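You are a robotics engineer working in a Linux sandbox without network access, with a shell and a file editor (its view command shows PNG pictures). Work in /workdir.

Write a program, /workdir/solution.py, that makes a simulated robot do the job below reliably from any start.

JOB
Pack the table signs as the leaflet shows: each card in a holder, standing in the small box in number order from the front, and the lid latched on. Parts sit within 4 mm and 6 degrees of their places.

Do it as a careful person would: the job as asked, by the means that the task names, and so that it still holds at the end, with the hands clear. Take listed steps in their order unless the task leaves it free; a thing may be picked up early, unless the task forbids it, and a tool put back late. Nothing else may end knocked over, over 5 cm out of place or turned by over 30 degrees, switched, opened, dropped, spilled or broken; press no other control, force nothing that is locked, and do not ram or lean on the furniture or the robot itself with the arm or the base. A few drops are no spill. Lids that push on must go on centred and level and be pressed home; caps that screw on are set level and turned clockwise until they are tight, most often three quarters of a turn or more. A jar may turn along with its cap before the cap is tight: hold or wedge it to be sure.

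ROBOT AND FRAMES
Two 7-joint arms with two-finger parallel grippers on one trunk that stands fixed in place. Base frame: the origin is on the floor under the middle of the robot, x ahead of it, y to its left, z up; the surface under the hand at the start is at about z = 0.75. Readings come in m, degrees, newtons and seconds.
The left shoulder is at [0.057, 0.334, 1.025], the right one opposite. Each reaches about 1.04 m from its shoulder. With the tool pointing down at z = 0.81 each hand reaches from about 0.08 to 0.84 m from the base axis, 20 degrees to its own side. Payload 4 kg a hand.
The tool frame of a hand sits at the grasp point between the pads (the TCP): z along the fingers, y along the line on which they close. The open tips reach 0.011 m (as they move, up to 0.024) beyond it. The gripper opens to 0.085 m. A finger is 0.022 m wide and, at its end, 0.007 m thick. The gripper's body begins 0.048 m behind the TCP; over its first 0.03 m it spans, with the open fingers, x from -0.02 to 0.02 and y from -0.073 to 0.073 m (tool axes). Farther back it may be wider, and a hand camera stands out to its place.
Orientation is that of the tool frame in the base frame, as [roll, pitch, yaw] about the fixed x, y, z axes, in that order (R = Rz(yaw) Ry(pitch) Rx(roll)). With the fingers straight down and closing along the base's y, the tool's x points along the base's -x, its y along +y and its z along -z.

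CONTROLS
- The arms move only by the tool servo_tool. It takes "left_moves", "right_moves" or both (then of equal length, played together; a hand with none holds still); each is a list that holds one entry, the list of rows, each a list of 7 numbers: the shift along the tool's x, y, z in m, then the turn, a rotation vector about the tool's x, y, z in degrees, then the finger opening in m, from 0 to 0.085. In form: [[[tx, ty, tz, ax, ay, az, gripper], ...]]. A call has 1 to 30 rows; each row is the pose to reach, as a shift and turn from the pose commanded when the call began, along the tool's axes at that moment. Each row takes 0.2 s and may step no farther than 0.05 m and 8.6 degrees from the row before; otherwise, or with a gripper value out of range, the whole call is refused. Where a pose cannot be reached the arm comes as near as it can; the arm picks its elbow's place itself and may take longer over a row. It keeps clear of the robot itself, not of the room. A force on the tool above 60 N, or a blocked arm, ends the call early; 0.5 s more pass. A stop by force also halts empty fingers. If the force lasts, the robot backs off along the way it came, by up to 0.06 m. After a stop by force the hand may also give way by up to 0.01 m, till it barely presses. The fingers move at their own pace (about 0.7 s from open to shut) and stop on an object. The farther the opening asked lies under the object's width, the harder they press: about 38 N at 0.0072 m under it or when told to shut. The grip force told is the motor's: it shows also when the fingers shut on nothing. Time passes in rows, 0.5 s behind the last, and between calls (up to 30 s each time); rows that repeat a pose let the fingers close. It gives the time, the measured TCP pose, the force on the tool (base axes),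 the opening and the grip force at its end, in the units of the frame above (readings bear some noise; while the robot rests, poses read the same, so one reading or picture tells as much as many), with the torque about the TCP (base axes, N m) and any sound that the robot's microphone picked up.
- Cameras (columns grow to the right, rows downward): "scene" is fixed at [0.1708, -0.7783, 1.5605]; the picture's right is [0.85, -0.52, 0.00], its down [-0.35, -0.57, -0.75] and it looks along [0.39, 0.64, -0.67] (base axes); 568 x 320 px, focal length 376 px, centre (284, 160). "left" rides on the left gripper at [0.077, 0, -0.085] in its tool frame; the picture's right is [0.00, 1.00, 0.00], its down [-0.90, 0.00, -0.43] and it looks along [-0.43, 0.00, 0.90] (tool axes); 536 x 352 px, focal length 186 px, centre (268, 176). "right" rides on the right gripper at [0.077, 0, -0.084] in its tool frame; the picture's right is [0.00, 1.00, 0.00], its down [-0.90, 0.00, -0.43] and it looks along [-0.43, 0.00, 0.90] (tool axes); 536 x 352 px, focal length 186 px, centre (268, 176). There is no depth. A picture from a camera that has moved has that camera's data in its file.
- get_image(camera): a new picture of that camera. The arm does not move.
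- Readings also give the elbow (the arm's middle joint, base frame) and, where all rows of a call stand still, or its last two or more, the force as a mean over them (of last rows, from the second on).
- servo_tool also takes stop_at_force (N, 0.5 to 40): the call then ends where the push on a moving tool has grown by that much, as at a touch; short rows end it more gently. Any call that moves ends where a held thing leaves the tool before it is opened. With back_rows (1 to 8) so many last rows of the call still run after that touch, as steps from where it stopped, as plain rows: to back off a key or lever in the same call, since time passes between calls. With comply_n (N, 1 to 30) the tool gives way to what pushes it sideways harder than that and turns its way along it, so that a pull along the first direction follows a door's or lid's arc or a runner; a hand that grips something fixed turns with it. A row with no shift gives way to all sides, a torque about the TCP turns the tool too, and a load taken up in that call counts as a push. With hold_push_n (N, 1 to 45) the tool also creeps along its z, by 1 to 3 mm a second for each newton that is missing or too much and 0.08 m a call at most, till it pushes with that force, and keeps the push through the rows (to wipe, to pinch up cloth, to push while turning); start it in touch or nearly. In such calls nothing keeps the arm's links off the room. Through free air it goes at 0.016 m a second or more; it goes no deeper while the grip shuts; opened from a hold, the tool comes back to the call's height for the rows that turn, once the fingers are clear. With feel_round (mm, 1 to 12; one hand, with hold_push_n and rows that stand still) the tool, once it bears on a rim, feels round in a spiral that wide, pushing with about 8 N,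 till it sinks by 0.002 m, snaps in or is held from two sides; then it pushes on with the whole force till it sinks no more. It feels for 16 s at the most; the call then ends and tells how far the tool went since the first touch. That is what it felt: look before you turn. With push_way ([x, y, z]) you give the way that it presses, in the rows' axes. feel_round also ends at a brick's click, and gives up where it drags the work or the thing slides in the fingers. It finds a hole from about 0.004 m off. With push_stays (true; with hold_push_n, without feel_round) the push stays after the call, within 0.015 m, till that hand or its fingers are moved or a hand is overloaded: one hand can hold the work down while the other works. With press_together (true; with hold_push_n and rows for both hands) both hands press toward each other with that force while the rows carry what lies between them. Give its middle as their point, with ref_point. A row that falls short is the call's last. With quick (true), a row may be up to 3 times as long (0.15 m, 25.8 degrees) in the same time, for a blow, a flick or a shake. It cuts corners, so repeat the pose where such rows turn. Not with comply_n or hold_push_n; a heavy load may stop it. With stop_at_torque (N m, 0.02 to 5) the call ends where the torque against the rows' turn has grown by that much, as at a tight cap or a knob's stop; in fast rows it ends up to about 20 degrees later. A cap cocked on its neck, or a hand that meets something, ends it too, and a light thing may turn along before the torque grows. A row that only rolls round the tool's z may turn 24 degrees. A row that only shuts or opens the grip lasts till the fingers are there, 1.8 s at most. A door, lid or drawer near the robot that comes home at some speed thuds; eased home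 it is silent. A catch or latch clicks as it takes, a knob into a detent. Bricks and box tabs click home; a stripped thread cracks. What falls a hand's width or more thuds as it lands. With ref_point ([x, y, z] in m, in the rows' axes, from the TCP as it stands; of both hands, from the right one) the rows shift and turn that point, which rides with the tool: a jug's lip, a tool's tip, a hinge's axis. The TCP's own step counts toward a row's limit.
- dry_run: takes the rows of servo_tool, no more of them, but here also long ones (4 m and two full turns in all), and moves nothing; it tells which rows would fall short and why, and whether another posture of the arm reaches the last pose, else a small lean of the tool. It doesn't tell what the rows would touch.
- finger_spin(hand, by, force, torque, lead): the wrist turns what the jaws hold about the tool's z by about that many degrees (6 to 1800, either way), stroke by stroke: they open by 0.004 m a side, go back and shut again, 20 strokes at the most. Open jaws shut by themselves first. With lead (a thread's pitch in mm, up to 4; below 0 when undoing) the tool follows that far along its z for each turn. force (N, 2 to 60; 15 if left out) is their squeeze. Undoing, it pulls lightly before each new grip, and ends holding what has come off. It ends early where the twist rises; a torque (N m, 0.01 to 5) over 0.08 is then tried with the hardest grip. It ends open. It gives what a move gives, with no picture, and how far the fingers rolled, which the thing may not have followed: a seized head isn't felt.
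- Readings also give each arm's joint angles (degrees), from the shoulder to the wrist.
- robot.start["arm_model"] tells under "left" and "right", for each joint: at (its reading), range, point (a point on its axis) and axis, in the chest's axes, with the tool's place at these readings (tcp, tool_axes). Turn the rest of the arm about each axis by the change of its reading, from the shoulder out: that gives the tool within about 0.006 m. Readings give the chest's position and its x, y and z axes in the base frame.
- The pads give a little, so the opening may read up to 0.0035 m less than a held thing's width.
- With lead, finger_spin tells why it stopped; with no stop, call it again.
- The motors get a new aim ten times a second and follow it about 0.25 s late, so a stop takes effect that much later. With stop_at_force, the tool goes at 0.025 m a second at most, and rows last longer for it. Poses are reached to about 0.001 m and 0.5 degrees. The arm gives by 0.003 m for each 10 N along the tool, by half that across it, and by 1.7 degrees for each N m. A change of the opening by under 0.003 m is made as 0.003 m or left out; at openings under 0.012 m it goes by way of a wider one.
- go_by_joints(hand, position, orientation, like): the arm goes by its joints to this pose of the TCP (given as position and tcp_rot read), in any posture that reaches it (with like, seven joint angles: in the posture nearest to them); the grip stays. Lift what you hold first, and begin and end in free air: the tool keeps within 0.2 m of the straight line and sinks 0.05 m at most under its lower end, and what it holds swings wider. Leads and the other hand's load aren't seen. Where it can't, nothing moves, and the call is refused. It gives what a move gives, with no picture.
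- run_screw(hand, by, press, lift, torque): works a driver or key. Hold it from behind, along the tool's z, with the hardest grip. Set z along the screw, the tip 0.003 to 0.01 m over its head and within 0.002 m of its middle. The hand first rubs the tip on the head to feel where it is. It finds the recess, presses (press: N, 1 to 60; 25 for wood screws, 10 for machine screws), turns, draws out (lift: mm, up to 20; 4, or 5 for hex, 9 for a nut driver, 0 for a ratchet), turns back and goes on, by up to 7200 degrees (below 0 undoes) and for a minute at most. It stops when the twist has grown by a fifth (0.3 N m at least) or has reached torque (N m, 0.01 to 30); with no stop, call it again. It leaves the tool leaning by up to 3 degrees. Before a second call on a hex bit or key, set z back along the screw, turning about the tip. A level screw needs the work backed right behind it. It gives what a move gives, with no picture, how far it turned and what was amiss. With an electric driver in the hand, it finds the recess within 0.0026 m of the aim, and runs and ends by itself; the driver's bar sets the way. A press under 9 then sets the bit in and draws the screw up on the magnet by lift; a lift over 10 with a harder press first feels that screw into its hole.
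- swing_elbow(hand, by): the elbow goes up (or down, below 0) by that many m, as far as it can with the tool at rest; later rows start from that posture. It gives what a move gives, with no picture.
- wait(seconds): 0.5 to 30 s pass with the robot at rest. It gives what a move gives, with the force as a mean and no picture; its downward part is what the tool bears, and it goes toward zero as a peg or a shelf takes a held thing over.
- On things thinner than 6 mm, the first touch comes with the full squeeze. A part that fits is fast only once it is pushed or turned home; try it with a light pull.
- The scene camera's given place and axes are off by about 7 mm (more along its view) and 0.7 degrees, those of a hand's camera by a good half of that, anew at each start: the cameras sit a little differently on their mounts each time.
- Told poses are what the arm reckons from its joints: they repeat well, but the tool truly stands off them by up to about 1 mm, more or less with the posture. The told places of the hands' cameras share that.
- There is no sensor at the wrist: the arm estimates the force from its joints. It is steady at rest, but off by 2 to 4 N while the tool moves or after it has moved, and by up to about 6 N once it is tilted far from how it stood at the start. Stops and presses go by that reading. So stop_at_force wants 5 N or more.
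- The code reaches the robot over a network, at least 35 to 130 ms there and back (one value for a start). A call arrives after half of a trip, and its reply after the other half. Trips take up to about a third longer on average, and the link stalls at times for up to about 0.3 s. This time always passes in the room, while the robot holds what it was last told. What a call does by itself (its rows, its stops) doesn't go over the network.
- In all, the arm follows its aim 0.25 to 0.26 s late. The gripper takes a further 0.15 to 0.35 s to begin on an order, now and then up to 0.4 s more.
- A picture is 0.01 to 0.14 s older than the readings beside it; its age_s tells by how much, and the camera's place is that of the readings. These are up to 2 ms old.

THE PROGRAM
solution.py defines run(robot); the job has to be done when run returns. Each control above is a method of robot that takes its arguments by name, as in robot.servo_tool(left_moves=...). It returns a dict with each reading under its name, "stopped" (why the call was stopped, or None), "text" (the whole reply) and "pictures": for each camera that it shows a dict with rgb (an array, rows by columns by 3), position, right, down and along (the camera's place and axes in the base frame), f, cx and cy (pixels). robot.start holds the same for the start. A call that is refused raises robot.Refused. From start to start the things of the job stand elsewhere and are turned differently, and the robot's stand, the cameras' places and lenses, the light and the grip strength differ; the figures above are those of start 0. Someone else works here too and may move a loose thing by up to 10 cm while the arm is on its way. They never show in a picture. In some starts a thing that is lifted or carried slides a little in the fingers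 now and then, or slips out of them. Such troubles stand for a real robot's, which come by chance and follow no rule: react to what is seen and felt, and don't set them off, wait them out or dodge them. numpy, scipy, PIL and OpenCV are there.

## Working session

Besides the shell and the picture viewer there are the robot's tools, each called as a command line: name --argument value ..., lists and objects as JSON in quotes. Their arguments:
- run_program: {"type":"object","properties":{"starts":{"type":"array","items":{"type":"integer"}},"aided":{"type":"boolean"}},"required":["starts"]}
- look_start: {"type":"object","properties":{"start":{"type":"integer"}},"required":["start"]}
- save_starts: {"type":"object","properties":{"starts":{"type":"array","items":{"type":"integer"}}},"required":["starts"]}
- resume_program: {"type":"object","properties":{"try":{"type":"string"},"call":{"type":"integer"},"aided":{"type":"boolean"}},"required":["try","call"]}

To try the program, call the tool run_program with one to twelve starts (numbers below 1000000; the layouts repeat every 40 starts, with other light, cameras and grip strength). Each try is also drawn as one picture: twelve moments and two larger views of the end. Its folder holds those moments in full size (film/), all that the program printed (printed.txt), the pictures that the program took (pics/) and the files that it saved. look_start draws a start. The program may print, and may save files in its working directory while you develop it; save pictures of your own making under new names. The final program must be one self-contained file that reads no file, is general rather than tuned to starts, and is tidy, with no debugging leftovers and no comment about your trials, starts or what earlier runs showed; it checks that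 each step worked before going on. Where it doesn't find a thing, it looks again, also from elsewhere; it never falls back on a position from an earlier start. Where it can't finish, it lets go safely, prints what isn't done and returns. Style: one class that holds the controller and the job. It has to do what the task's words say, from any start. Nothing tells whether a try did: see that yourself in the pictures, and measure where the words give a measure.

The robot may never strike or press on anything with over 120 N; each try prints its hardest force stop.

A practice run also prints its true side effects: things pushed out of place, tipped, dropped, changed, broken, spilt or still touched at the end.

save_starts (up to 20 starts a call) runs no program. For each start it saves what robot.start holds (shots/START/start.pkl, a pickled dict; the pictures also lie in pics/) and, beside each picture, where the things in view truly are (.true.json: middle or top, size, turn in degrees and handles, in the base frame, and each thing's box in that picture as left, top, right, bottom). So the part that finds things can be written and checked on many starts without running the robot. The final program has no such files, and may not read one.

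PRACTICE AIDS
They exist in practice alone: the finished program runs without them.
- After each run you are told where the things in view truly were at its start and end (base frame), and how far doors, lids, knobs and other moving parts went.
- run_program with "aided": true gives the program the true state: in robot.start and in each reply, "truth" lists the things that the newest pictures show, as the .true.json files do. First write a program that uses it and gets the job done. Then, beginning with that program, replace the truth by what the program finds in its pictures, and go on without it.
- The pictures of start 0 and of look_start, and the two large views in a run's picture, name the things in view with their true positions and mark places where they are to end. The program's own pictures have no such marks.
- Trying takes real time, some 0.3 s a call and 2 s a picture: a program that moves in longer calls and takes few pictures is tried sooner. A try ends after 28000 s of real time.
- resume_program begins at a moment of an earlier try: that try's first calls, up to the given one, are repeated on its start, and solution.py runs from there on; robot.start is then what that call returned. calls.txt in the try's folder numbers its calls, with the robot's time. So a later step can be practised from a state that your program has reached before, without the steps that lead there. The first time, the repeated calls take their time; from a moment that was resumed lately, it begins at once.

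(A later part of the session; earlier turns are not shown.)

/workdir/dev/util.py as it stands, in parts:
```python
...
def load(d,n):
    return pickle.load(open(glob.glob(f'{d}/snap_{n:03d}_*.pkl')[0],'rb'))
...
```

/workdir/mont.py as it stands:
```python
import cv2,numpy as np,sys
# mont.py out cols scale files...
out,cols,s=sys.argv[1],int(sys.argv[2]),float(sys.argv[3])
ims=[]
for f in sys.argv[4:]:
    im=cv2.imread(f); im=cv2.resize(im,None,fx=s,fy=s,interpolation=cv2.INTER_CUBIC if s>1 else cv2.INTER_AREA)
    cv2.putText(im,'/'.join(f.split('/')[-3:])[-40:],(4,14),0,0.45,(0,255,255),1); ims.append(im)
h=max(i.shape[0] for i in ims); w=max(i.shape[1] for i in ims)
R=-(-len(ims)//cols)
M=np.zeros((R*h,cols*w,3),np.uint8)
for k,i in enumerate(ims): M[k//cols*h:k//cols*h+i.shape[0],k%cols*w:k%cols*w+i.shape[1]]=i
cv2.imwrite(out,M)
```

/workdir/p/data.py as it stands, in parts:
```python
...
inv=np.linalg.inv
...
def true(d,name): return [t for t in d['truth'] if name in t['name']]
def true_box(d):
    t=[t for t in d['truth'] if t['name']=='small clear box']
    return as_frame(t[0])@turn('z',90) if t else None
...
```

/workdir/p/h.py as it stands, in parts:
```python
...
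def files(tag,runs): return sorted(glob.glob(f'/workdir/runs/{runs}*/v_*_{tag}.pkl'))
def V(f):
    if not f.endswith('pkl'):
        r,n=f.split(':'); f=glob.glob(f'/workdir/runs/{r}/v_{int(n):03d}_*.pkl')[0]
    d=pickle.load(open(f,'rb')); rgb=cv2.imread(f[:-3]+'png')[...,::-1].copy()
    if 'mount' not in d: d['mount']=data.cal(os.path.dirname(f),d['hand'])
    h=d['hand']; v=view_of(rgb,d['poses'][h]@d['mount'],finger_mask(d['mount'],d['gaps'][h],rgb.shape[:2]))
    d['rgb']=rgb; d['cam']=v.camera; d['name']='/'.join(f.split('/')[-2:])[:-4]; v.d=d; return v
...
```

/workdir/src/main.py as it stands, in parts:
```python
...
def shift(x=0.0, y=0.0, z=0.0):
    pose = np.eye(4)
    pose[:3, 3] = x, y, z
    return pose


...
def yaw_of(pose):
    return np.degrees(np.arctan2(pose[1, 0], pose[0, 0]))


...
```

```bash
cd /workdir; sed -n '/^ 2[0-9] \|^ 1[89]\|call 7\|call 8\|call 9\|set down/p' runs/035_start82/log.txt | cut -c1-150 | head -30; echo; head -24 runs/035_start89/log.txt | cut -c1-150; echo;  sed -n '/^ 2[0-9] \|^ 1[89]\|call 7\|set down/p' runs/035_start94/log.txt | cut -c1-150 | head -18
```

```text
    set down [ 0.  -0.4  0.1  0.   0.1  0.2]
    set down [-0.9  0.5  5.5 -0.   0.1 -0. ]
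 18 bay_filled    BOX       pale   q 0.80 step [ 0.   0.1 -0.2  0.   0.   0. ] err [-0.3  0.2 -0.2] yaw -0.3 tilt 0
 18 bay_filled    HOLDER    pale   q 0.49 step [-1.3 -0.2  0.   0.   0.   0.7] err [ 0.2  0.2 -0.2] yaw 0.4 tilt 0
 18 bay_filled    HOLDER    pale   q 0.09 step [-4.  -4.   0.   0.   0.   1.1] err [ -3.4 -44.5  -0.2] yaw 0.9 tilt 0
 19 take_holder   HOLDER    pale   q 0.83 step [-0.  -0.   0.   0.   0.   0.1] err [-0.3 -0.4  0. ] yaw -0.3 tilt 0
 20 take_holder   HOLDER    pale   q 0.86 step [-0.4  0.3  0.   0.   0.   0. ] err [-0.7 -0.1  0. ] yaw -0.3 tilt 0
 21 fill_bay      BOX       pale   q 0.84 step [ 0.   0.1 -0.1  0.   0.  -0. ] err [-0.1  0.5 -0.1] yaw -0.1 tilt 0
 22 fill_bay      BOX       pale   q 0.64 step [-2.8  0.6 -4.   0.   0.  -0.1] err [-2.6  0.9 -4. ] yaw -0.3 tilt 0
    call 74 t 113.8 set_down [] stopped in row 3 (right hand): the force on the tool changed by as muc
    set down [ 0.7 -0.3 13.   0.   0.   0.2]
 24 bay_filled    BOX       pale   q 0.80 step [ 0.   0.  -0.3  0.   0.  -0. ] err [-0.5  0.2 -0.3] yaw -0.2 tilt 0
 24 bay_filled    HOLDER    pale   q 0.09 step [-4.  -4.   0.   0.   0.   2.5] err [-3.9  0.4 -4.3] yaw 2.3 tilt 15
 25 take_holder   HOLDER    pale   q 0.65 step [0.  0.  0.  0.  0.  0.1] err [0.7 0.5 0. ] yaw -0.5 tilt 0
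 26 take_holder   HOLDER    pale   q 0.58 step [ 0.  -0.1  0.   0.   0.   0.2] err [0.7 0.4 0. ] yaw -0.3 tilt 0
 27 fill_bay      BOX       pale   q 0.75 step [-0.1  0.1 -0.4  0.   0.  -0.1] err [-0.3 -0.1 -0.4] yaw -0.3 tilt 0
 28 fill_bay      BOX       pale   q 0.71 step [ 0.   0.3 -0.4  0.   0.   0.1] err [-0.1  0.4 -0.4] yaw -0.2 tilt 0
    call 98 t 146.3 set_down [] stopped in row 3 (right hand): the force on the tool changed by as muc
    set down [ 2.2 -1.1 12.6 -0.3 -0.3  0. ]

SURVEY call 2 t 14.5 picture 1
  6 bay_filled    BOX       pale   q 0.68 step [ 0.   0.  -0.1  0.   0.  -0. ] err [-0.6 -0.1 -0.1] yaw -0.3 tilt 0
  6 bay_filled    HOLDER    pale   q 0.18 step [ 4.   3.2  0.   0.   0.  -0.2] err [-221.2   23.5    3.9] yaw 12.5 tilt 0
  7 take_holder   HOLDER    pale   q 0.80 step [ 0. -0.  0.  0.  0.  0.] err [-0.7 -0.4  0. ] yaw 0.4 tilt 0
  8 take_holder   HOLDER    pale   q 0.79 step [ 0.3  0.   0.   0.   0.  -0. ] err [-0.4 -0.3  0. ] yaw 0.3 tilt 0
  9 fill_bay      BOX       pale   q 0.71 step [ 0.  -0.  -0.   0.   0.   0.1] err [ 0.2  1.5 -0. ] yaw -0.4 tilt 0
 10 fill_bay      BOX       pale   q 0.52 step [-0.7 -0.8 -0.2  0.   0.   1.5] err [-0.7 -0.4 -1.2] yaw -0.9 tilt 0
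    call 32 t 59.7 set_down [] stopped in row 3 (right hand): the force on the tool changed by as muc
    set down [-5.9 -9.9 21.  -1.1  0.4 -0.9]
 12 bay_filled    BOX       pale   q 0.67 step [-0.   0.1 -0.   0.   0.  -0. ] err [-0.3 -0.8 -1. ] yaw 0.4 tilt 0
 12 bay_filled    HOLDER    pale   q 0.12 step [-1.4  4.   0.   0.   0.  -0.3] err [-0.6  4.5 -5. ] yaw 1.1 tilt 20
 13 take_holder   HOLDER    pale   q 0.86 step [ 0.   0.1  0.   0.   0.  -0. ] err [-0.6 -0.6  0. ] yaw -0.6 tilt 0
 14 take_holder   HOLDER    pale   q 0.78 step [0.2 0.5 0.  0.  0.  0.3] err [-0.5 -0.1  0. ] yaw -0.3 tilt 0
    call 48 t 80.7 fill_bay [] stopped in row 4 (right hand): the held thing left the tool; the comma
SURVEY call 48 t 80.7 picture 15
 20 bay_filled    BOX       pale   q 0.65 step [-0.1 -0.2 -0.4  0.   0.   0.1] err [-0.2 -0.9 -1.4] yaw 0.3 tilt 0
 20 bay_filled    HOLDER    pale   q 0.11 step [-1.   4.   0.   0.   0.   0.4] err [-0.4  4.4 -5.4] yaw 1.7 tilt 20
 21 take_holder   HOLDER    pale   q 0.81 step [ 0.  0.  0.  0.  0. -0.] err [-0.3 -0.5  0. ] yaw 0.2 tilt 0
 22 take_holder   HOLDER    pale   q 0.77 step [-0.1  0.   0.   0.   0.  -0.1] err [-0.4 -0.4  0. ] yaw 0.2 tilt 0
 23 fill_bay      BOX       pale   q 0.68 step [-0.2  0.  -0.2  0.   0.   0. ] err [-0.5  0.7 -1.2] yaw 0.3 tilt 0
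 24 fill_bay      BOX       pale   q 0.33 step [-0.1  0.   0.2  0.   0.   0.1] err [-41.6  -0.6 -31.8] yaw -0.7 tilt 24
SURVEY call 75 t 125.2 picture 25
    call 88 t 151.4 fill_bay [] stopped in row 5 (right hand): the held thing left the tool; the comma
SURVEY call 88 t 151.4 picture 29

    set down [ 0.3 -0.6  0.1 -0.1 -0.1 -0.1]
    set down [ 0.5 -0.5 -5.6 -0.  -0.  -0.1]
 18 bay_filled    BOX       pale   q 0.79 step [ 0.1  0.1 -0.2  0.   0.   0. ] err [-0.2  0.2 -0.2] yaw 0.2 tilt 0
 18 bay_filled    HOLDER    pale   q 0.47 step [-4.  -0.2  0.   0.   0.  -0.1] err [-3.1  0.4 -0.2] yaw 0.1 tilt 0
 18 bay_filled    HOLDER    pale   q 0.12 step [ 4.  -3.8  0.   0.   0.  -0.8] err [  5.4 -44.2  -0.2] yaw -0.6 tilt 0
 19 take_holder   HOLDER    pale   q 0.87 step [-0. -0.  0.  0.  0.  0.] err [0.6 0.3 0. ] yaw 0.0 tilt 0
 20 take_holder   HOLDER    pale   q 0.80 step [-0.1  0.2  0.   0.   0.   0. ] err [0.4 0.5 0. ] yaw 0.1 tilt 0
 21 fill_bay      BOX       pale   q 0.73 step [ 0.  -0.1 -0.2  0.   0.  -0. ] err [-0.8  1.3 -0.2] yaw -0.0 tilt 0
 22 fill_bay      BOX       pale   q 0.68 step [-0.4  0.1 -0.5  0.   0.   0. ] err [-0.1  0.4 -0.5] yaw 0.0 tilt 0
    call 76 t 113.8 set_down [] stopped in row 3 (right hand): the force on the tool changed by as muc
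    set down [-2.5 -2.6 23.3 -0.4  0.2 -0.2]
 24 bay_filled    BOX       pale   q 0.80 step [ 0.   0.  -0.1  0.   0.  -0. ] err [-0.1  0.9 -0.1] yaw -0.0 tilt 0
 24 bay_filled    HOLDER    pale   q 0.10 step [ 1.5  4.   0.   0.   0.  -2.2] err [ 0.2  6.7 -4.1] yaw -2.2 tilt 16
 25 take_holder   HOLDER    pale   q 0.79 step [ 0.1 -0.   0.   0.   0.   0. ] err [-1.5 -0.3  0. ] yaw -0.2 tilt 0
 26 take_holder   HOLDER    pale   q 0.85 step [1.4 1.1 0.  0.  0.  0.2] err [-0.1  0.8  0. ] yaw 0.1 tilt 0
    set down [-0.2  0.2 18.2  0.   0.  -0.1]
 28 bay_filled    BOX       pale   q 0.80 step [ 0.   0.  -0.2  0.   0.   0. ] err [-0.2  1.  -0.2] yaw 0.0 tilt 0
 28 bay_filled    HOLDER    pale   q 0.11 step [ 2.2 -4.   0.   0.   0.   0. ] err [ 1.2 -1.2 -4.2] yaw 0.0 tilt 16
```

```bash
cd /workdir; R=runs/035_start; python mont.py v/m.png 4 0.85 $(ls ${R}82/v_0{21,22,23,24,25,26,27,28}*.png ${R}89/v_0{08,09,10,11}*.png ${R}94/v_0{20,21,22,23}*.png)
```

```text
(no output)
```

View /workdir/v/m.png

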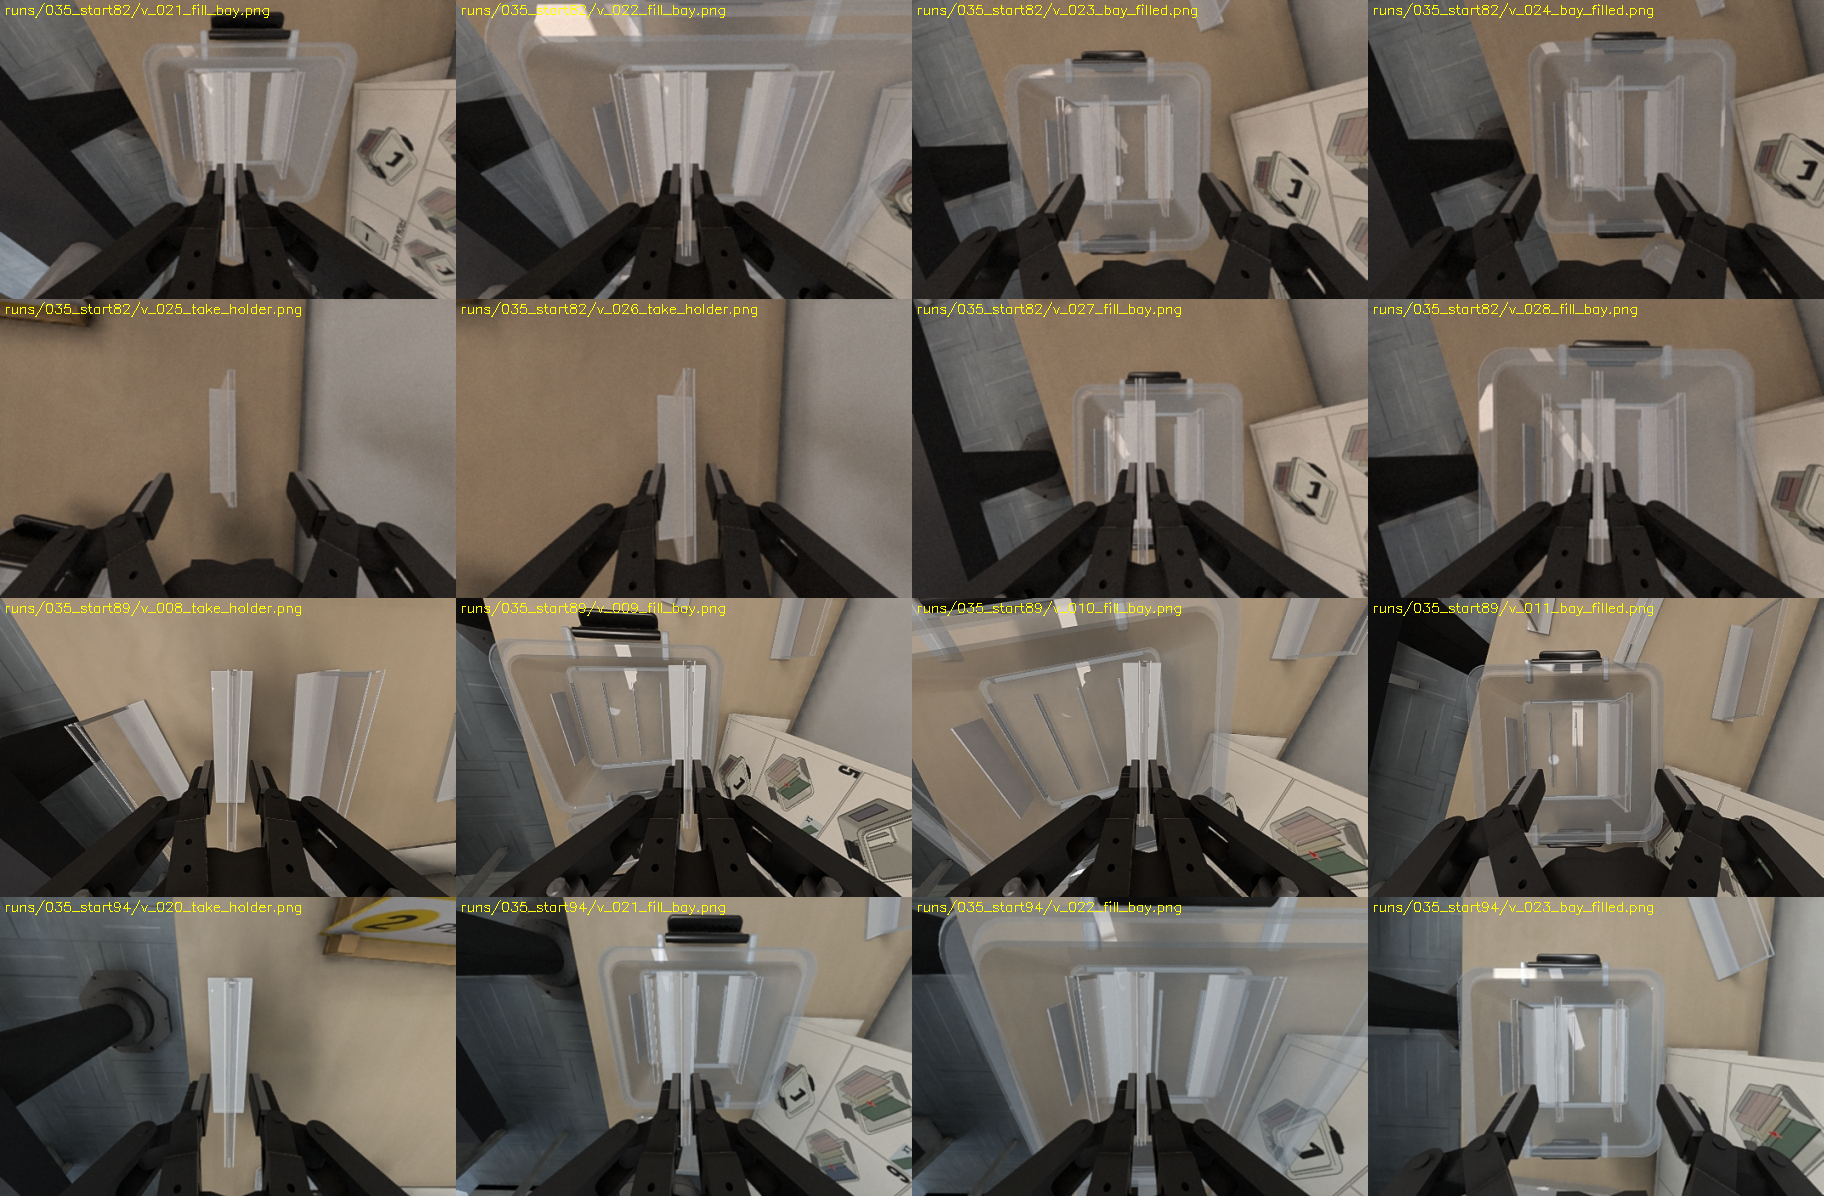

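```bash
cd /workdir/p; cat > t25.py <<'E'
from h import *
for f in files('fill_bay','035'):
    d=pickle.load(open(f,'rb'));h=d['hand']
    if h not in d['held']: continue
    P=d['poses'][h]@d['held'][h]; mid=P@shift(z=31)
    t=min(true(d,'holder'),key=lambda t:norm(np.multiply(t['centre'],1000)-mid[:3,3]))
    e=mid[:3,:3].T@(np.multiply(t['centre'],1000)-mid[:3,3]); G=inv(d['held'][h])
    tilt=np.degrees(np.arccos(min(1,P[2,2])))
    if norm(e)>2.2 or abs(tilt-t['tilt'])>1.5: print(f.split('/')[-2][4:],f.split('/')[-1][2:5],'slide',e,'tilt',t['tilt'],round(tilt),'dyaw %.1f'%((yaw_of(P)-t['yaw']+45)%90-45),'gap %.1f'%d['gaps'][h],'grip',(G@shift(z=24))[:3,3],round(np.degrees(np.arccos(-G[2,2]))),'z',round(P[2,3]))
E
python t25.py; grep -h "set down" ../runs/035*/log.txt | awk '{print}' | tr -d '[]' | awk '{printf "%s/%s/%s  ", $3,$4,$5}'
```

```text
start82 015 slide [-0.1  0.7 -6.1] tilt 10 10 dyaw -0.3 gap 7.3 grip [ 0.3 -0.2 40.8] 9 z 870
start82 016 slide [ 0.   0.3 -4.6] tilt 10 10 dyaw -0.3 gap 7.3 grip [ 0.3 -0.2 40.8] 9 z 775
start82 027 slide [ -0.4  -0.2 -15.5] tilt 1 0 dyaw -0.3 gap 7.3 grip [-0.2  0.  42.2] 25 z 866
start82 028 slide [-2.2 -0.5 -0.3] tilt 3 2 dyaw 0.7 gap 7.6 grip [-0.2  0.  42.2] 25 z 789
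start83 027 slide [ 0.2 -2.9 -1.2] tilt 1 0 dyaw 0.4 gap 7.0 grip [ 0.2 -2.7 44.7] 9 z 866
start83 028 slide [ 1.1 -3.  -1.1] tilt 1 0 dyaw 0.8 gap 7.0 grip [ 0.2 -2.7 44.7] 9 z 772
start86 027 slide [ 0.2 -3.1 -0.8] tilt 1 0 dyaw -0.0 gap 7.1 grip [ 0.  -3.3 45.5] 0 z 866
start86 028 slide [ 0.5 -3.2 -1.4] tilt 1 0 dyaw -0.0 gap 7.1 grip [ 0.  -3.3 45.5] 0 z 771
start88 015 slide [-0.2 -1.3 -2.3] tilt 10 10 dyaw -0.1 gap 7.1 grip [ 0.1  0.3 40.8] 0 z 869
start88 016 slide [-0.4 -0.8 -3. ] tilt 10 10 dyaw -0.1 gap 7.1 grip [ 0.1  0.3 40.8] 0 z 776
-0.3/-0.6/-0.8  0.5/-0.3/-0.7  0.2/-0.1/-0.7  -0.6/-0.9/-0.4  -0./-0.6/11.4  0./-0.4/0.1  -0.9/0.5/5.5  0.7/-0.3/13.  2.2/-1.1/12.6  0.3/-0.2/-0.2  -0.5/-1./0.7  0.4/0.2/0.2  0.4/-1.1/9.8  0.2/-0.4/0.1  -0.8/-1.2/-0.6  -0.4/0.3/0.  0.3/-0.3/-0.2  -0.2/-0.2/1.2  0.3/-0.2/-0.5  -0.3/-0.5/0.5  -0.6/0.2/-0.2  0.1/-0.7/-0.3  -0.2/0.6/1.6  0.1/-0.4/0.2  -0.8/-0.2/1.1  0.3/-0.4/0.6  0.3/-0.5/10.9  -0./-0.8/-0.9  -0.2/-0.4/0.1  0.6/-0.1/0.  -0./-0.3/-0.6  -0.5/-0.3/0.2  -0.6/-0.5/3.1  -0.1/-0.4/0.2  0.1/-0.9/-0.1  -0.3/-0.2/-2.2  -5.9/-9.9/21.  -0.3/-0.4/0.9  0.2/-0.7/1.1  0.8/-0.4/0.5  -0./-0.5/0.6  -0.3/-0.2/1.8  0.4/-0.3/-0.1  0.2/-0.2/0.9  0.1/-0.8/0.7  0.4/0.7/-0.1  -0.3/-0.5/0.2  -1./-0.2/0.6  0.3/-0.6/0.1  0.5/-0.5/-5.6  -2.5/-2.6/23.3  -0.2/0.2/18.2  1.3/0.5/24.7  /workdir/p/t25.py:9: RuntimeWarning: invalid value encountered in arccos
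  if norm(e)>2.2 or abs(tilt-t['tilt'])>1.5: print(f.split('/')[-2][4:],f.split('/')[-1][2:5],'slide',e,'tilt',t['tilt'],round(tilt),'dyaw %.1f'%((yaw_of(P)-t['yaw']+45)%90-45),'gap %.1f'%d['gaps'][h],'grip',(G@shift(z=24))[:3,3],round(np.degrees(np.arccos(-G[2,2]))),'z',round(P[2,3]))
Traceback (most recent call last):
  File "/workdir/p/t25.py", line 9, in <module>
    if norm(e)>2.2 or abs(tilt-t['tilt'])>1.5: print(f.split('/')[-2][4:],f.split('/')[-1][2:5],'slide',e,'tilt',t['tilt'],round(tilt),'dyaw %.1f'%((yaw_of(P)-t['yaw']+45)%90-45),'gap %.1f'%d['gaps'][h],'grip',(G@shift(z=24))[:3,3],round(np.degrees(np.arccos(-G[2,2]))),'z',round(P[2,3]))
                                                                                                                                                                                                                                        ~~~~~^^^^^^^^^^^^^^^^^^^^^^^^^^^^^^^^
ValueError: cannot convert float NaN to integer
```

```bash
cd /workdir/p; cat > t25.py <<'E'
from h import *
for r,ns in (('035_start89',(9,10)),('035_start94',(15,16,21,22)),('035_start82',(21,22)),('035_start81',(27,28)),('035_start86',(27,28))):
  for n in ns:
    d=V(f'{r}:{n}').d;h=d['hand']
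    if h not in d['held']: print(r,n,d['tag']);continue
    P=d['poses'][h]@d['held'][h]; mid=P@shift(z=31);B=true_box(d)
    G=inv(d['held'][h])
    print(r,n,'gap %.1f'%d['gaps'][h],'grip',(G@shift(z=24))[:3,3],round(np.degrees(np.arccos(min(1,-G[2,2])))),'mid in box',(inv(B)@mid)[:3,3],'box',B[:3,3],yaw_of(B).round())
    for t in true(d,'holder'):
        c=(inv(B)@np.r_[np.multiply(t['centre'],1000),1])[:3]
        if norm(c[:2])<100: print('     ',c,t['tilt'],t['yaw'])
E
python t25.py; sed -n 26,33p ../runs/035_start89/joints.txt; sed -n 68,78p ../runs/035_start94/joints.txt
```

```text
035_start89 9 gap 7.3 grip [ 0.   0.3 40.7] 0 mid in box [ 55.2   0.3 149.7] box [ 571. -218.  750.] 8.0
      [ 58.4   5.9 132. ] 10 -82.0
035_start89 10 gap 7.3 grip [ 0.   0.3 40.7] 0 mid in box [ 43.3 -10.3  63.3] box [ 583. -208.  750.] 18.0
      [47.1 -3.8 46. ] 10 -81.0
035_start94 15 gap 7.3 grip [-0.8  0.2 40.5] 9 mid in box [-56.3   0.6 150.9] box [ 681. -114.  750.] 3.0
      [-56.1  -0.1 151. ] 10 -87.0
      [62.  -1.2 35. ] 0 -87.0
035_start94 16 gap 7.3 grip [-0.8  0.2 40.5] 9 mid in box [-56.6   0.5  55.9] box [ 681. -114.  750.] 3.0
      [-56.1  -0.1  56. ] 10 -87.0
      [62.  -1.2 35. ] 0 -87.0
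035_start94 21 gap 7.7 grip [-0.3  0.1 40.6] 0 mid in box [-21.2   0.6 147.4] box [ 681. -114.  750.] 3.0
      [-24.8   4.3 131. ] 7 -87.0
      [-61.1  -0.8  35. ] 0 -87.0
      [62.  -1.2 35. ] 0 -87.0
035_start94 22 gap 7.7 grip [-0.3  0.1 40.6] 0 mid in box [-19.6  -1.6  58.3] box [ 681. -114.  750.] 3.0
      [-21.9   2.2  43. ] 6 -87.0
      [-61.1  -0.8  35. ] 0 -87.0
      [62.1 -0.2 35. ] 0 -87.0
035_start82 21 gap 7.3 grip [-0.2  0.8 40.9] 0 mid in box [-20.6   0.8 147.8] box [561. -97. 750.] -17.0
      [-21.2   0.8 148. ] 0 -107.0
      [61.7  0.  35. ] 0 -107.0
      [-61.4  -1.   35. ] 0 -107.0
035_start82 22 gap 7.3 grip [-0.2  0.8 40.9] 0 mid in box [-20.7   0.7  51.8] box [561. -97. 750.] -17.0
      [-20.9  -0.1  52. ] 0 -107.0
      [61.7  0.  35. ] 0 -107.0
      [-61.4  -1.   35. ] 0 -107.0
035_start81 27 gap 7.2 grip [-0.4  0.5 41.4] 18 mid in box [ 21.8  -0.  146.1] box [ 676. -171.  750.] -4.0
      [-21.1   0.5  35. ] 0 -94.0
      [-62.2   0.7  35. ] 0 -94.0
      [61.2 -0.7 35. ] 0 -95.0
      [ 21.1  -0.5 147. ] 0 -94.0
035_start81 28 gap 7.2 grip [-0.4  0.5 41.4] 18 mid in box [20.8 -0.9 53.4] box [ 676. -171.  750.] -4.0
      [-21.1   0.5  35. ] 0 -94.0
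      [-62.2   0.7  35. ] 0 -94.0
      [61.2 -0.7 35. ] 0 -95.0
      [20.1 -0.6 54. ] 0 -94.0
035_start86 27 gap 7.1 grip [ 0.  -3.3 45.5] 0 mid in box [ 19.9   0.8 146.8] box [ 572. -183.  750.] 0.0
      [-20.   0.  35.] 0 -90.0
      [62.  0. 35.] 0 -90.0
      [-62.   0.  35.] 0 -90.0
      [ 23.   1. 146.] 1 -90.0
035_start86 28 gap 7.1 grip [ 0.  -3.3 45.5] 0 mid in box [20.8  0.5 52.4] box [ 572. -183.  750.] 0.0
      [-20.   0.  35.] 0 -90.0
      [62.  0. 35.] 0 -90.0
      [-62.   0.  35.] 0 -90.0
      [24.  1. 51.] 1 -90.0
26 fill_bay
27 fill_bay [-10   5  14 102 -10  68  57] [ -5  45 -32  87  34  46  60]
28 fill_bay [-10   5  14 102 -10  68  57] [ -5  45 -32  87  33  46  60]
29 fill_bay
30 fill_bay [-10   5  14 102 -10  68  57] [ -6  47 -34  84  35  48  68]
31 fill_bay [-10   5  14 102 -10  68  57] [ -7  47 -34  84  35  48  68]
32 set_down [-10   5  14 102 -10  68  57] [ -6  47 -34  84  35  47  68]
33 release [-10   5  14 102 -10  68  57] [ -6  47 -34  84  35  47  68]
68 fill_bay [ -9   5  15 102 -10  68  57] [ 32  65 -36  21  32  97  48]
69 fill_bay [ -9   5  15 102 -10  68  57] [  6  56 -40  47  32  85  59]
70 fill_bay
71 fill_bay [ -9   5  15 102 -10  68  57] [  5  61 -40  55  36  74  55]
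72 fill_bay [ -9   5  15 102 -10  68  57] [  5  61 -40  55  36  74  55]
73 fill_bay
74 fill_bay [ -9   5  15 102 -10  68  57] [  5  61 -40  55  36  74  56]
75 fill_bay [ -9   5  15 102 -10  68  57] [  5  61 -40  55  36  74  56]
76 set_down [ -9   5  15 102 -10  68  57] [  5  61 -39  55  35  74  55]
77 release [ -9   5  15 102 -10  68  57] [  5  61 -39  55  35  74  55]
78 release [ -9   5  15 102 -10  68  57] [  5  59 -40  53  34  77  56]
```

View /workdir/runs/035_start89/film.png

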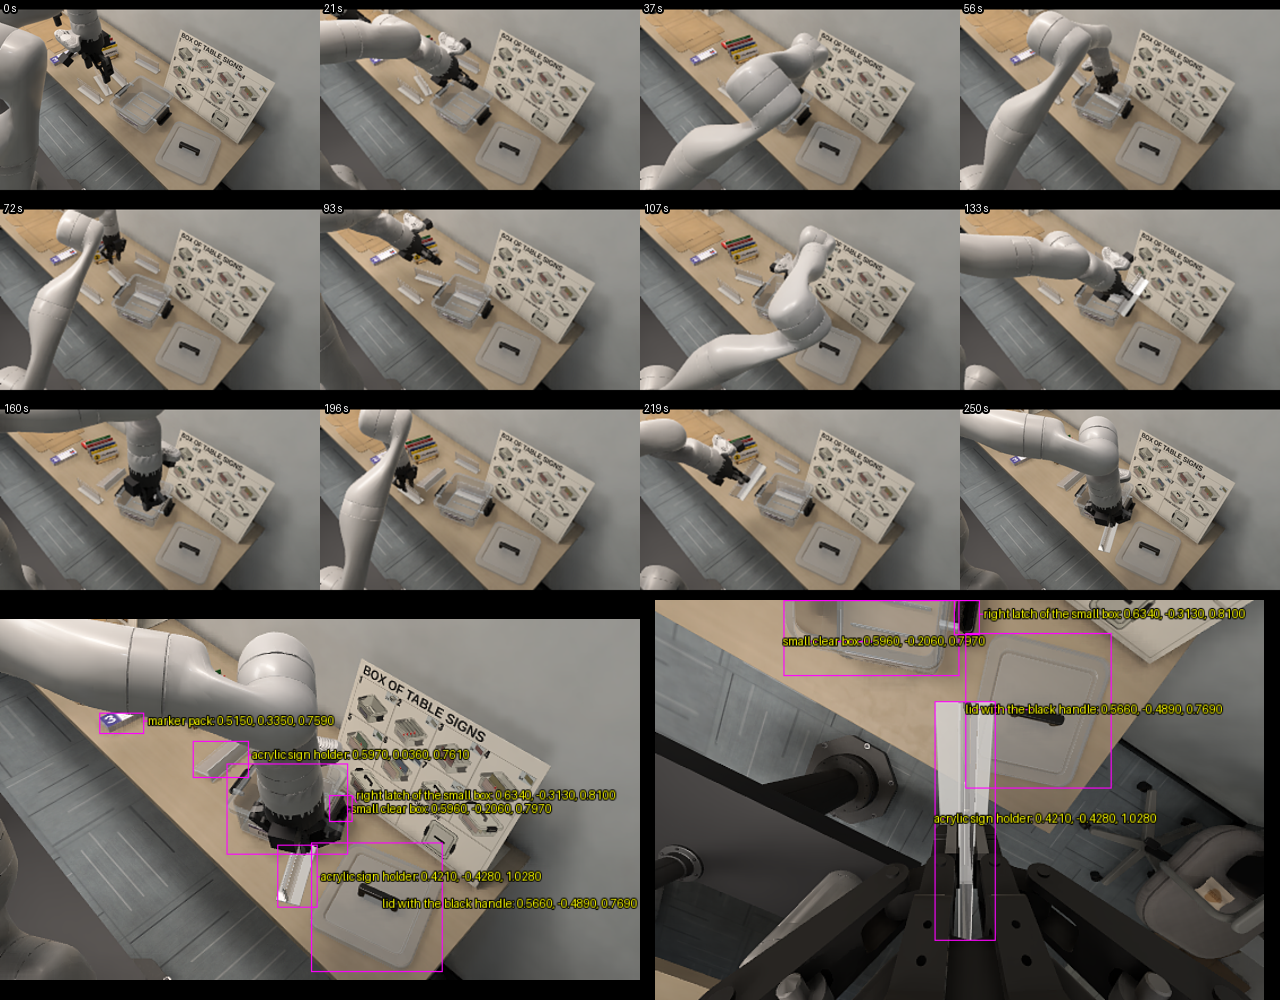

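```bash
cd /workdir; grep -n "lid\|set down" runs/035_start81/log.txt | cut -c1-150 | sed -n 5,26p; grep -h "put_lid_on" runs/035_start{84,85,88,90,91}/log.txt | cut -c1-150; sed -n 116,131p runs/035_start89/joints.txt | grep '\['; python - <<'E'
import glob,re,numpy as np,collections
R=collections.defaultdict(list)
for f in glob.glob('runs/035*/joints.txt'):
    if '89' in f: continue
    for l in open(f):
        m=re.findall(r'\[([^\]]*)\]',l)
        for h,x in zip('LR',m): R[h,l.split()[1]].append(list(map(int,x.split())))
for h in 'LR':
    A=np.concatenate([v for k,v in R.items() if k[0]==h]);print(h,A.min(0),A.max(0))
    A=np.array(R[h,'survey']);print(h,'survey',A.min(0),A.max(0))
E
```

```text
84: 73 lid_seated    BOX       pale   q 0.71 step [ 0.  -0.1  0.2  0.   0.  -0. ] err [ 0.5 -0.4  0.2] yaw -0.3 tilt 0
85: 73 lid_seated    LID       pale   q 0.37 step [ -3.4   3.5 -10.   -5.   -0.7   1. ] err [287.1   0.9  68.3] yaw -6.2 tilt 0
86: 74 take_lid      LID       pale   q 0.82 step [-0.   0.  -0.7  0.   0.   0. ] err [-0.3 -0.1 -0.7] yaw 0.1 tilt 0
87: 75 put_lid_on    BOX       pale   q 0.62 step [-0.1 -0.1  0.8  0.   0.   0. ] err [0.9 2.3 0.8] yaw -0.2 tilt 0
88: 75 put_lid_on    LID       pale   q 0.59 step [ 0.8  0.5  0.3  0.  -0.6 -1. ] err [ 0.2  1.2 -0.6] yaw -1.2 tilt 0
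89: 76 put_lid_on    BOX       pale   q 0.60 step [ 0.   0.1 -0.1  0.   0.   0. ] err [ 0.7  1.8 -0.1] yaw -0.1 tilt 0
90: 76 put_lid_on    LID       pale   q 0.58 step [-4.3 -0.1  0.1 -0.  -0.3 -0.3] err [-3.6  1.2  0.2] yaw -1.5 tilt 1
92:    set down [-0.  -0.6 11.4 -0.1  0.1  0. ]
93: 78 lid_seated    BOX       pale   q 0.42 step [-0.3 -0.1  0.6  0.   0.   0.1] err [ 0.7 -0.8  0.6] yaw -0.1 tilt 0
94: 78 lid_seated    LID       pale   q 0.48 step [ 6.3 -0.6 10.   0.1  2.2  1.4] err [ 0.1  0.3 -0.4] yaw 0.2 tilt 2
95: 79 take_lid      LID       pale   q 0.15 step [ 0.  -0.1 -0.3  0.   0.  -0.1] err [  -0.8 -293.8  -92.3] yaw 1.3 tilt 2
97: 85 lid_seated    BOX       pale   q 0.43 step [ 0.1 -0.   0.   0.   0.  -0. ] err [ 0.6 -0.5  0. ] yaw -0.3 tilt 0
98: 85 lid_seated    LID       pale   q 0.48 step [ 6.1 -0.5 10.   0.   2.2  1.3] err [ 0.3  0.4 -1. ] yaw -0.0 tilt 2
101: 95 lid_seated    BOX       pale   q 0.44 step [ 0.1  0.  -0.2  0.   0.   0. ] err [ 0.2 -0.2 -0.2] yaw -0.2 tilt 0
102: 95 lid_seated    LID       pale   q 0.49 step [ 6.2 -0.5  9.7  0.   2.1  1.3] err [ 0.6  0.7 -1.5] yaw 0.1 tilt 2
104:101 lid_seated    BOX       pale   q 0.43 step [-1.   1.5  2.1  0.   0.   0.2] err [-0.5  1.2  2.1] yaw 0.0 tilt 0
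105:101 lid_seated    LID       pale   q 0.55 step [ 3.6 -2.   9.4 -0.2  2.2  0.9] err [-0.6  0.2  0.5] yaw -0.1 tilt 2
107:107 lid_seated    BOX       pale   q 0.44 step [ 0.1 -0.  -0.   0.   0.  -0. ] err [ 0.2 -0.3 -0. ] yaw -0.4 tilt 0
108:107 lid_seated    LID       pale   q 0.48 step [ 6.1 -0.4  9.6 -0.   2.1  1.4] err [ 0.4  0.9 -1.4] yaw -0.0 tilt 2
110:113 lid_seated    BOX       pale   q 0.44 step [-0.9  1.6  2.1  0.   0.   0.1] err [-0.4  1.3  2.1] yaw -0.1 tilt 0
111:113 lid_seated    LID       pale   q 0.55 step [ 3.6 -2.2 10.  -0.3  2.5  0.9] err [-0.4 -0.1  1. ] yaw -0.2 tilt 2
 72 put_lid_on    BOX       pale   q 0.61 step [-0.   0.   0.3  0.   0.  -0. ] err [ 1.2 -1.6  0.3] yaw 0.5 tilt 0
 72 put_lid_on    LID       pale   q 0.68 step [-0.2  0.3  0.9  0.   0.6  0.1] err [-0.2 -0.7  1. ] yaw -0.3 tilt 0
 73 put_lid_on    BOX       pale   q 0.60 step [ 0.  -0.   0.1  0.   0.  -0. ] err [ 1.2 -1.3  0.1] yaw 0.5 tilt 0
 73 put_lid_on    LID       pale   q 0.68 step [-0.1 -0.   0.2 -0.   0.1  0. ] err [-0.6 -0.4  0.6] yaw -0.2 tilt 0
 72 put_lid_on    BOX       pale   q 0.71 step [-0.  0. -0.  0.  0.  0.] err [-0.4 -0.9 -0. ] yaw 0.3 tilt 0
 72 put_lid_on    LID       pale   q 0.58 step [ 1.1 -0.8  1.8 -0.   1.3  1. ] err [ 0.7 -1.3  1.9] yaw 0.3 tilt 0
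 73 put_lid_on    BOX       pale   q 0.60 step [ 0.2 -0.   0.5  0.   0.   0.1] err [-0.4 -0.7  0.5] yaw 0.4 tilt 0
 73 put_lid_on    LID       pale   q 0.64 step [-3.7  1.7 -1.6 -0.  -1.4 -1. ] err [-3.   0.4 -0.1] yaw -0.6 tilt 1
 72 put_lid_on    BOX       pale   q 0.65 step [-0.   0.  -0.2  0.   0.   0.1] err [-0.7 -1.  -0.2] yaw -0.0 tilt 0
 72 put_lid_on    LID       pale   q 0.61 step [ 0.1  0.5 -7.5 -0.  -0.7 -0.3] err [-0.1  1.3 -2.3] yaw -0.4 tilt 0
 73 put_lid_on    BOX       pale   q 0.63 step [ 0.1 -0.1  0.5  0.   0.   0. ] err [-0.6 -0.8  0.5] yaw -0.2 tilt 0
 73 put_lid_on    LID       pale   q 0.62 step [-0.7  0.  -0.3  0.   1.3  1. ] err [-0.1  1.8 -1.3] yaw 1.0 tilt 1
 76 put_lid_on    BOX       pale   q 0.64 step [ 0.   0.2 -0.8  0.   0.  -0.1] err [ 0.1 -1.5 -0.8] yaw 0.1 tilt 0
 76 put_lid_on    LID       pale   q 0.62 step [-2.6  0.1  0.9 -0.  -0.6 -0. ] err [-3.7 -1.  -0.2] yaw -0.4 tilt 0
 77 put_lid_on    BOX       pale   q 0.61 step [-0.   0.  -0.6  0.   0.   0.1] err [ 0.3 -0.9 -0.6] yaw 0.0 tilt 0
 77 put_lid_on    LID       pale   q 0.62 step [-0.  -0.  -0.   0.   0.  -0.1] err [-3.3 -1.1  0.4] yaw -0.2 tilt 1
 76 put_lid_on    BOX       pale   q 0.71 step [ 0.   0.  -0.2  0.   0.  -0. ] err [-0.8  0.1 -0.2] yaw 0.4 tilt 0
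 76 put_lid_on    LID       pale   q 0.68 step [-0.4 -0.4  0.8  0.   0.8  0. ] err [-0.1  0.8 -0.2] yaw -0.4 tilt 0
 77 put_lid_on    BOX       pale   q 0.65 step [-0.1 -0.  -0.2  0.   0.   0. ] err [-0.3  0.1 -0.2] yaw 0.4 tilt 0
 77 put_lid_on    LID       pale   q 0.70 step [-0.   0.2 -0.3 -0.  -0.3  0. ] err [-0.4  0.4  0.2] yaw 0.2 tilt 1
116 survey [  3   5  28 102 -11  68  58] [ -8  46 -41  76  34  58  73]
117 survey [  3   5  28 102 -11  68  58] [ -8  46 -41  77  34  58  73]
118 survey [  3   5  28 102 -11  68  58] [ -8  45 -42  74  32  62  74]
119 survey [  3   5  28 102 -11  68  58] [-41   4 -33 114  -6  29  14]
121 survey [ 11   2  22 115 -14  30  21] [-41   4 -33 114  -7  29  14]
123 survey [ 11   2  22 115 -15  29  22] [-49  -7 -77 122  20  30 -44]
125 survey [ 26  -2 -10 123  36  34 -62] [-49  -7 -76 122  20  30 -44]
127 park [ 10   5  35 103 -12  68  59] [-49  -7 -76 122  20  30 -44]
128 glide [ 10   5  35 103 -12  68  59] [-116  -45 -128   81  -24   63  -54]
129 fill_bay [ 10   5  35 103 -12  68  59] [-150  -41 -143   75  -30   63  119]
131 fill_bay [ 10   5  35 103 -12  68  59] [-150  -45 -145   83  -36   49  126]
L [ -88   -3 -122   20  -30  -23 -152] [ 70  94  47 135 126  88 118]
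L survey [ -88   -3 -122   84  -15   29  -77] [ 70  42  40 123  56  88  60]
R [-166  -62 -144   20  -71  -35  -67] [ 67  84  40 122  43 105 145]
R survey [-164  -46 -137   26  -53   28  -67] [ 32  68  -2 122  43 105 111]
```

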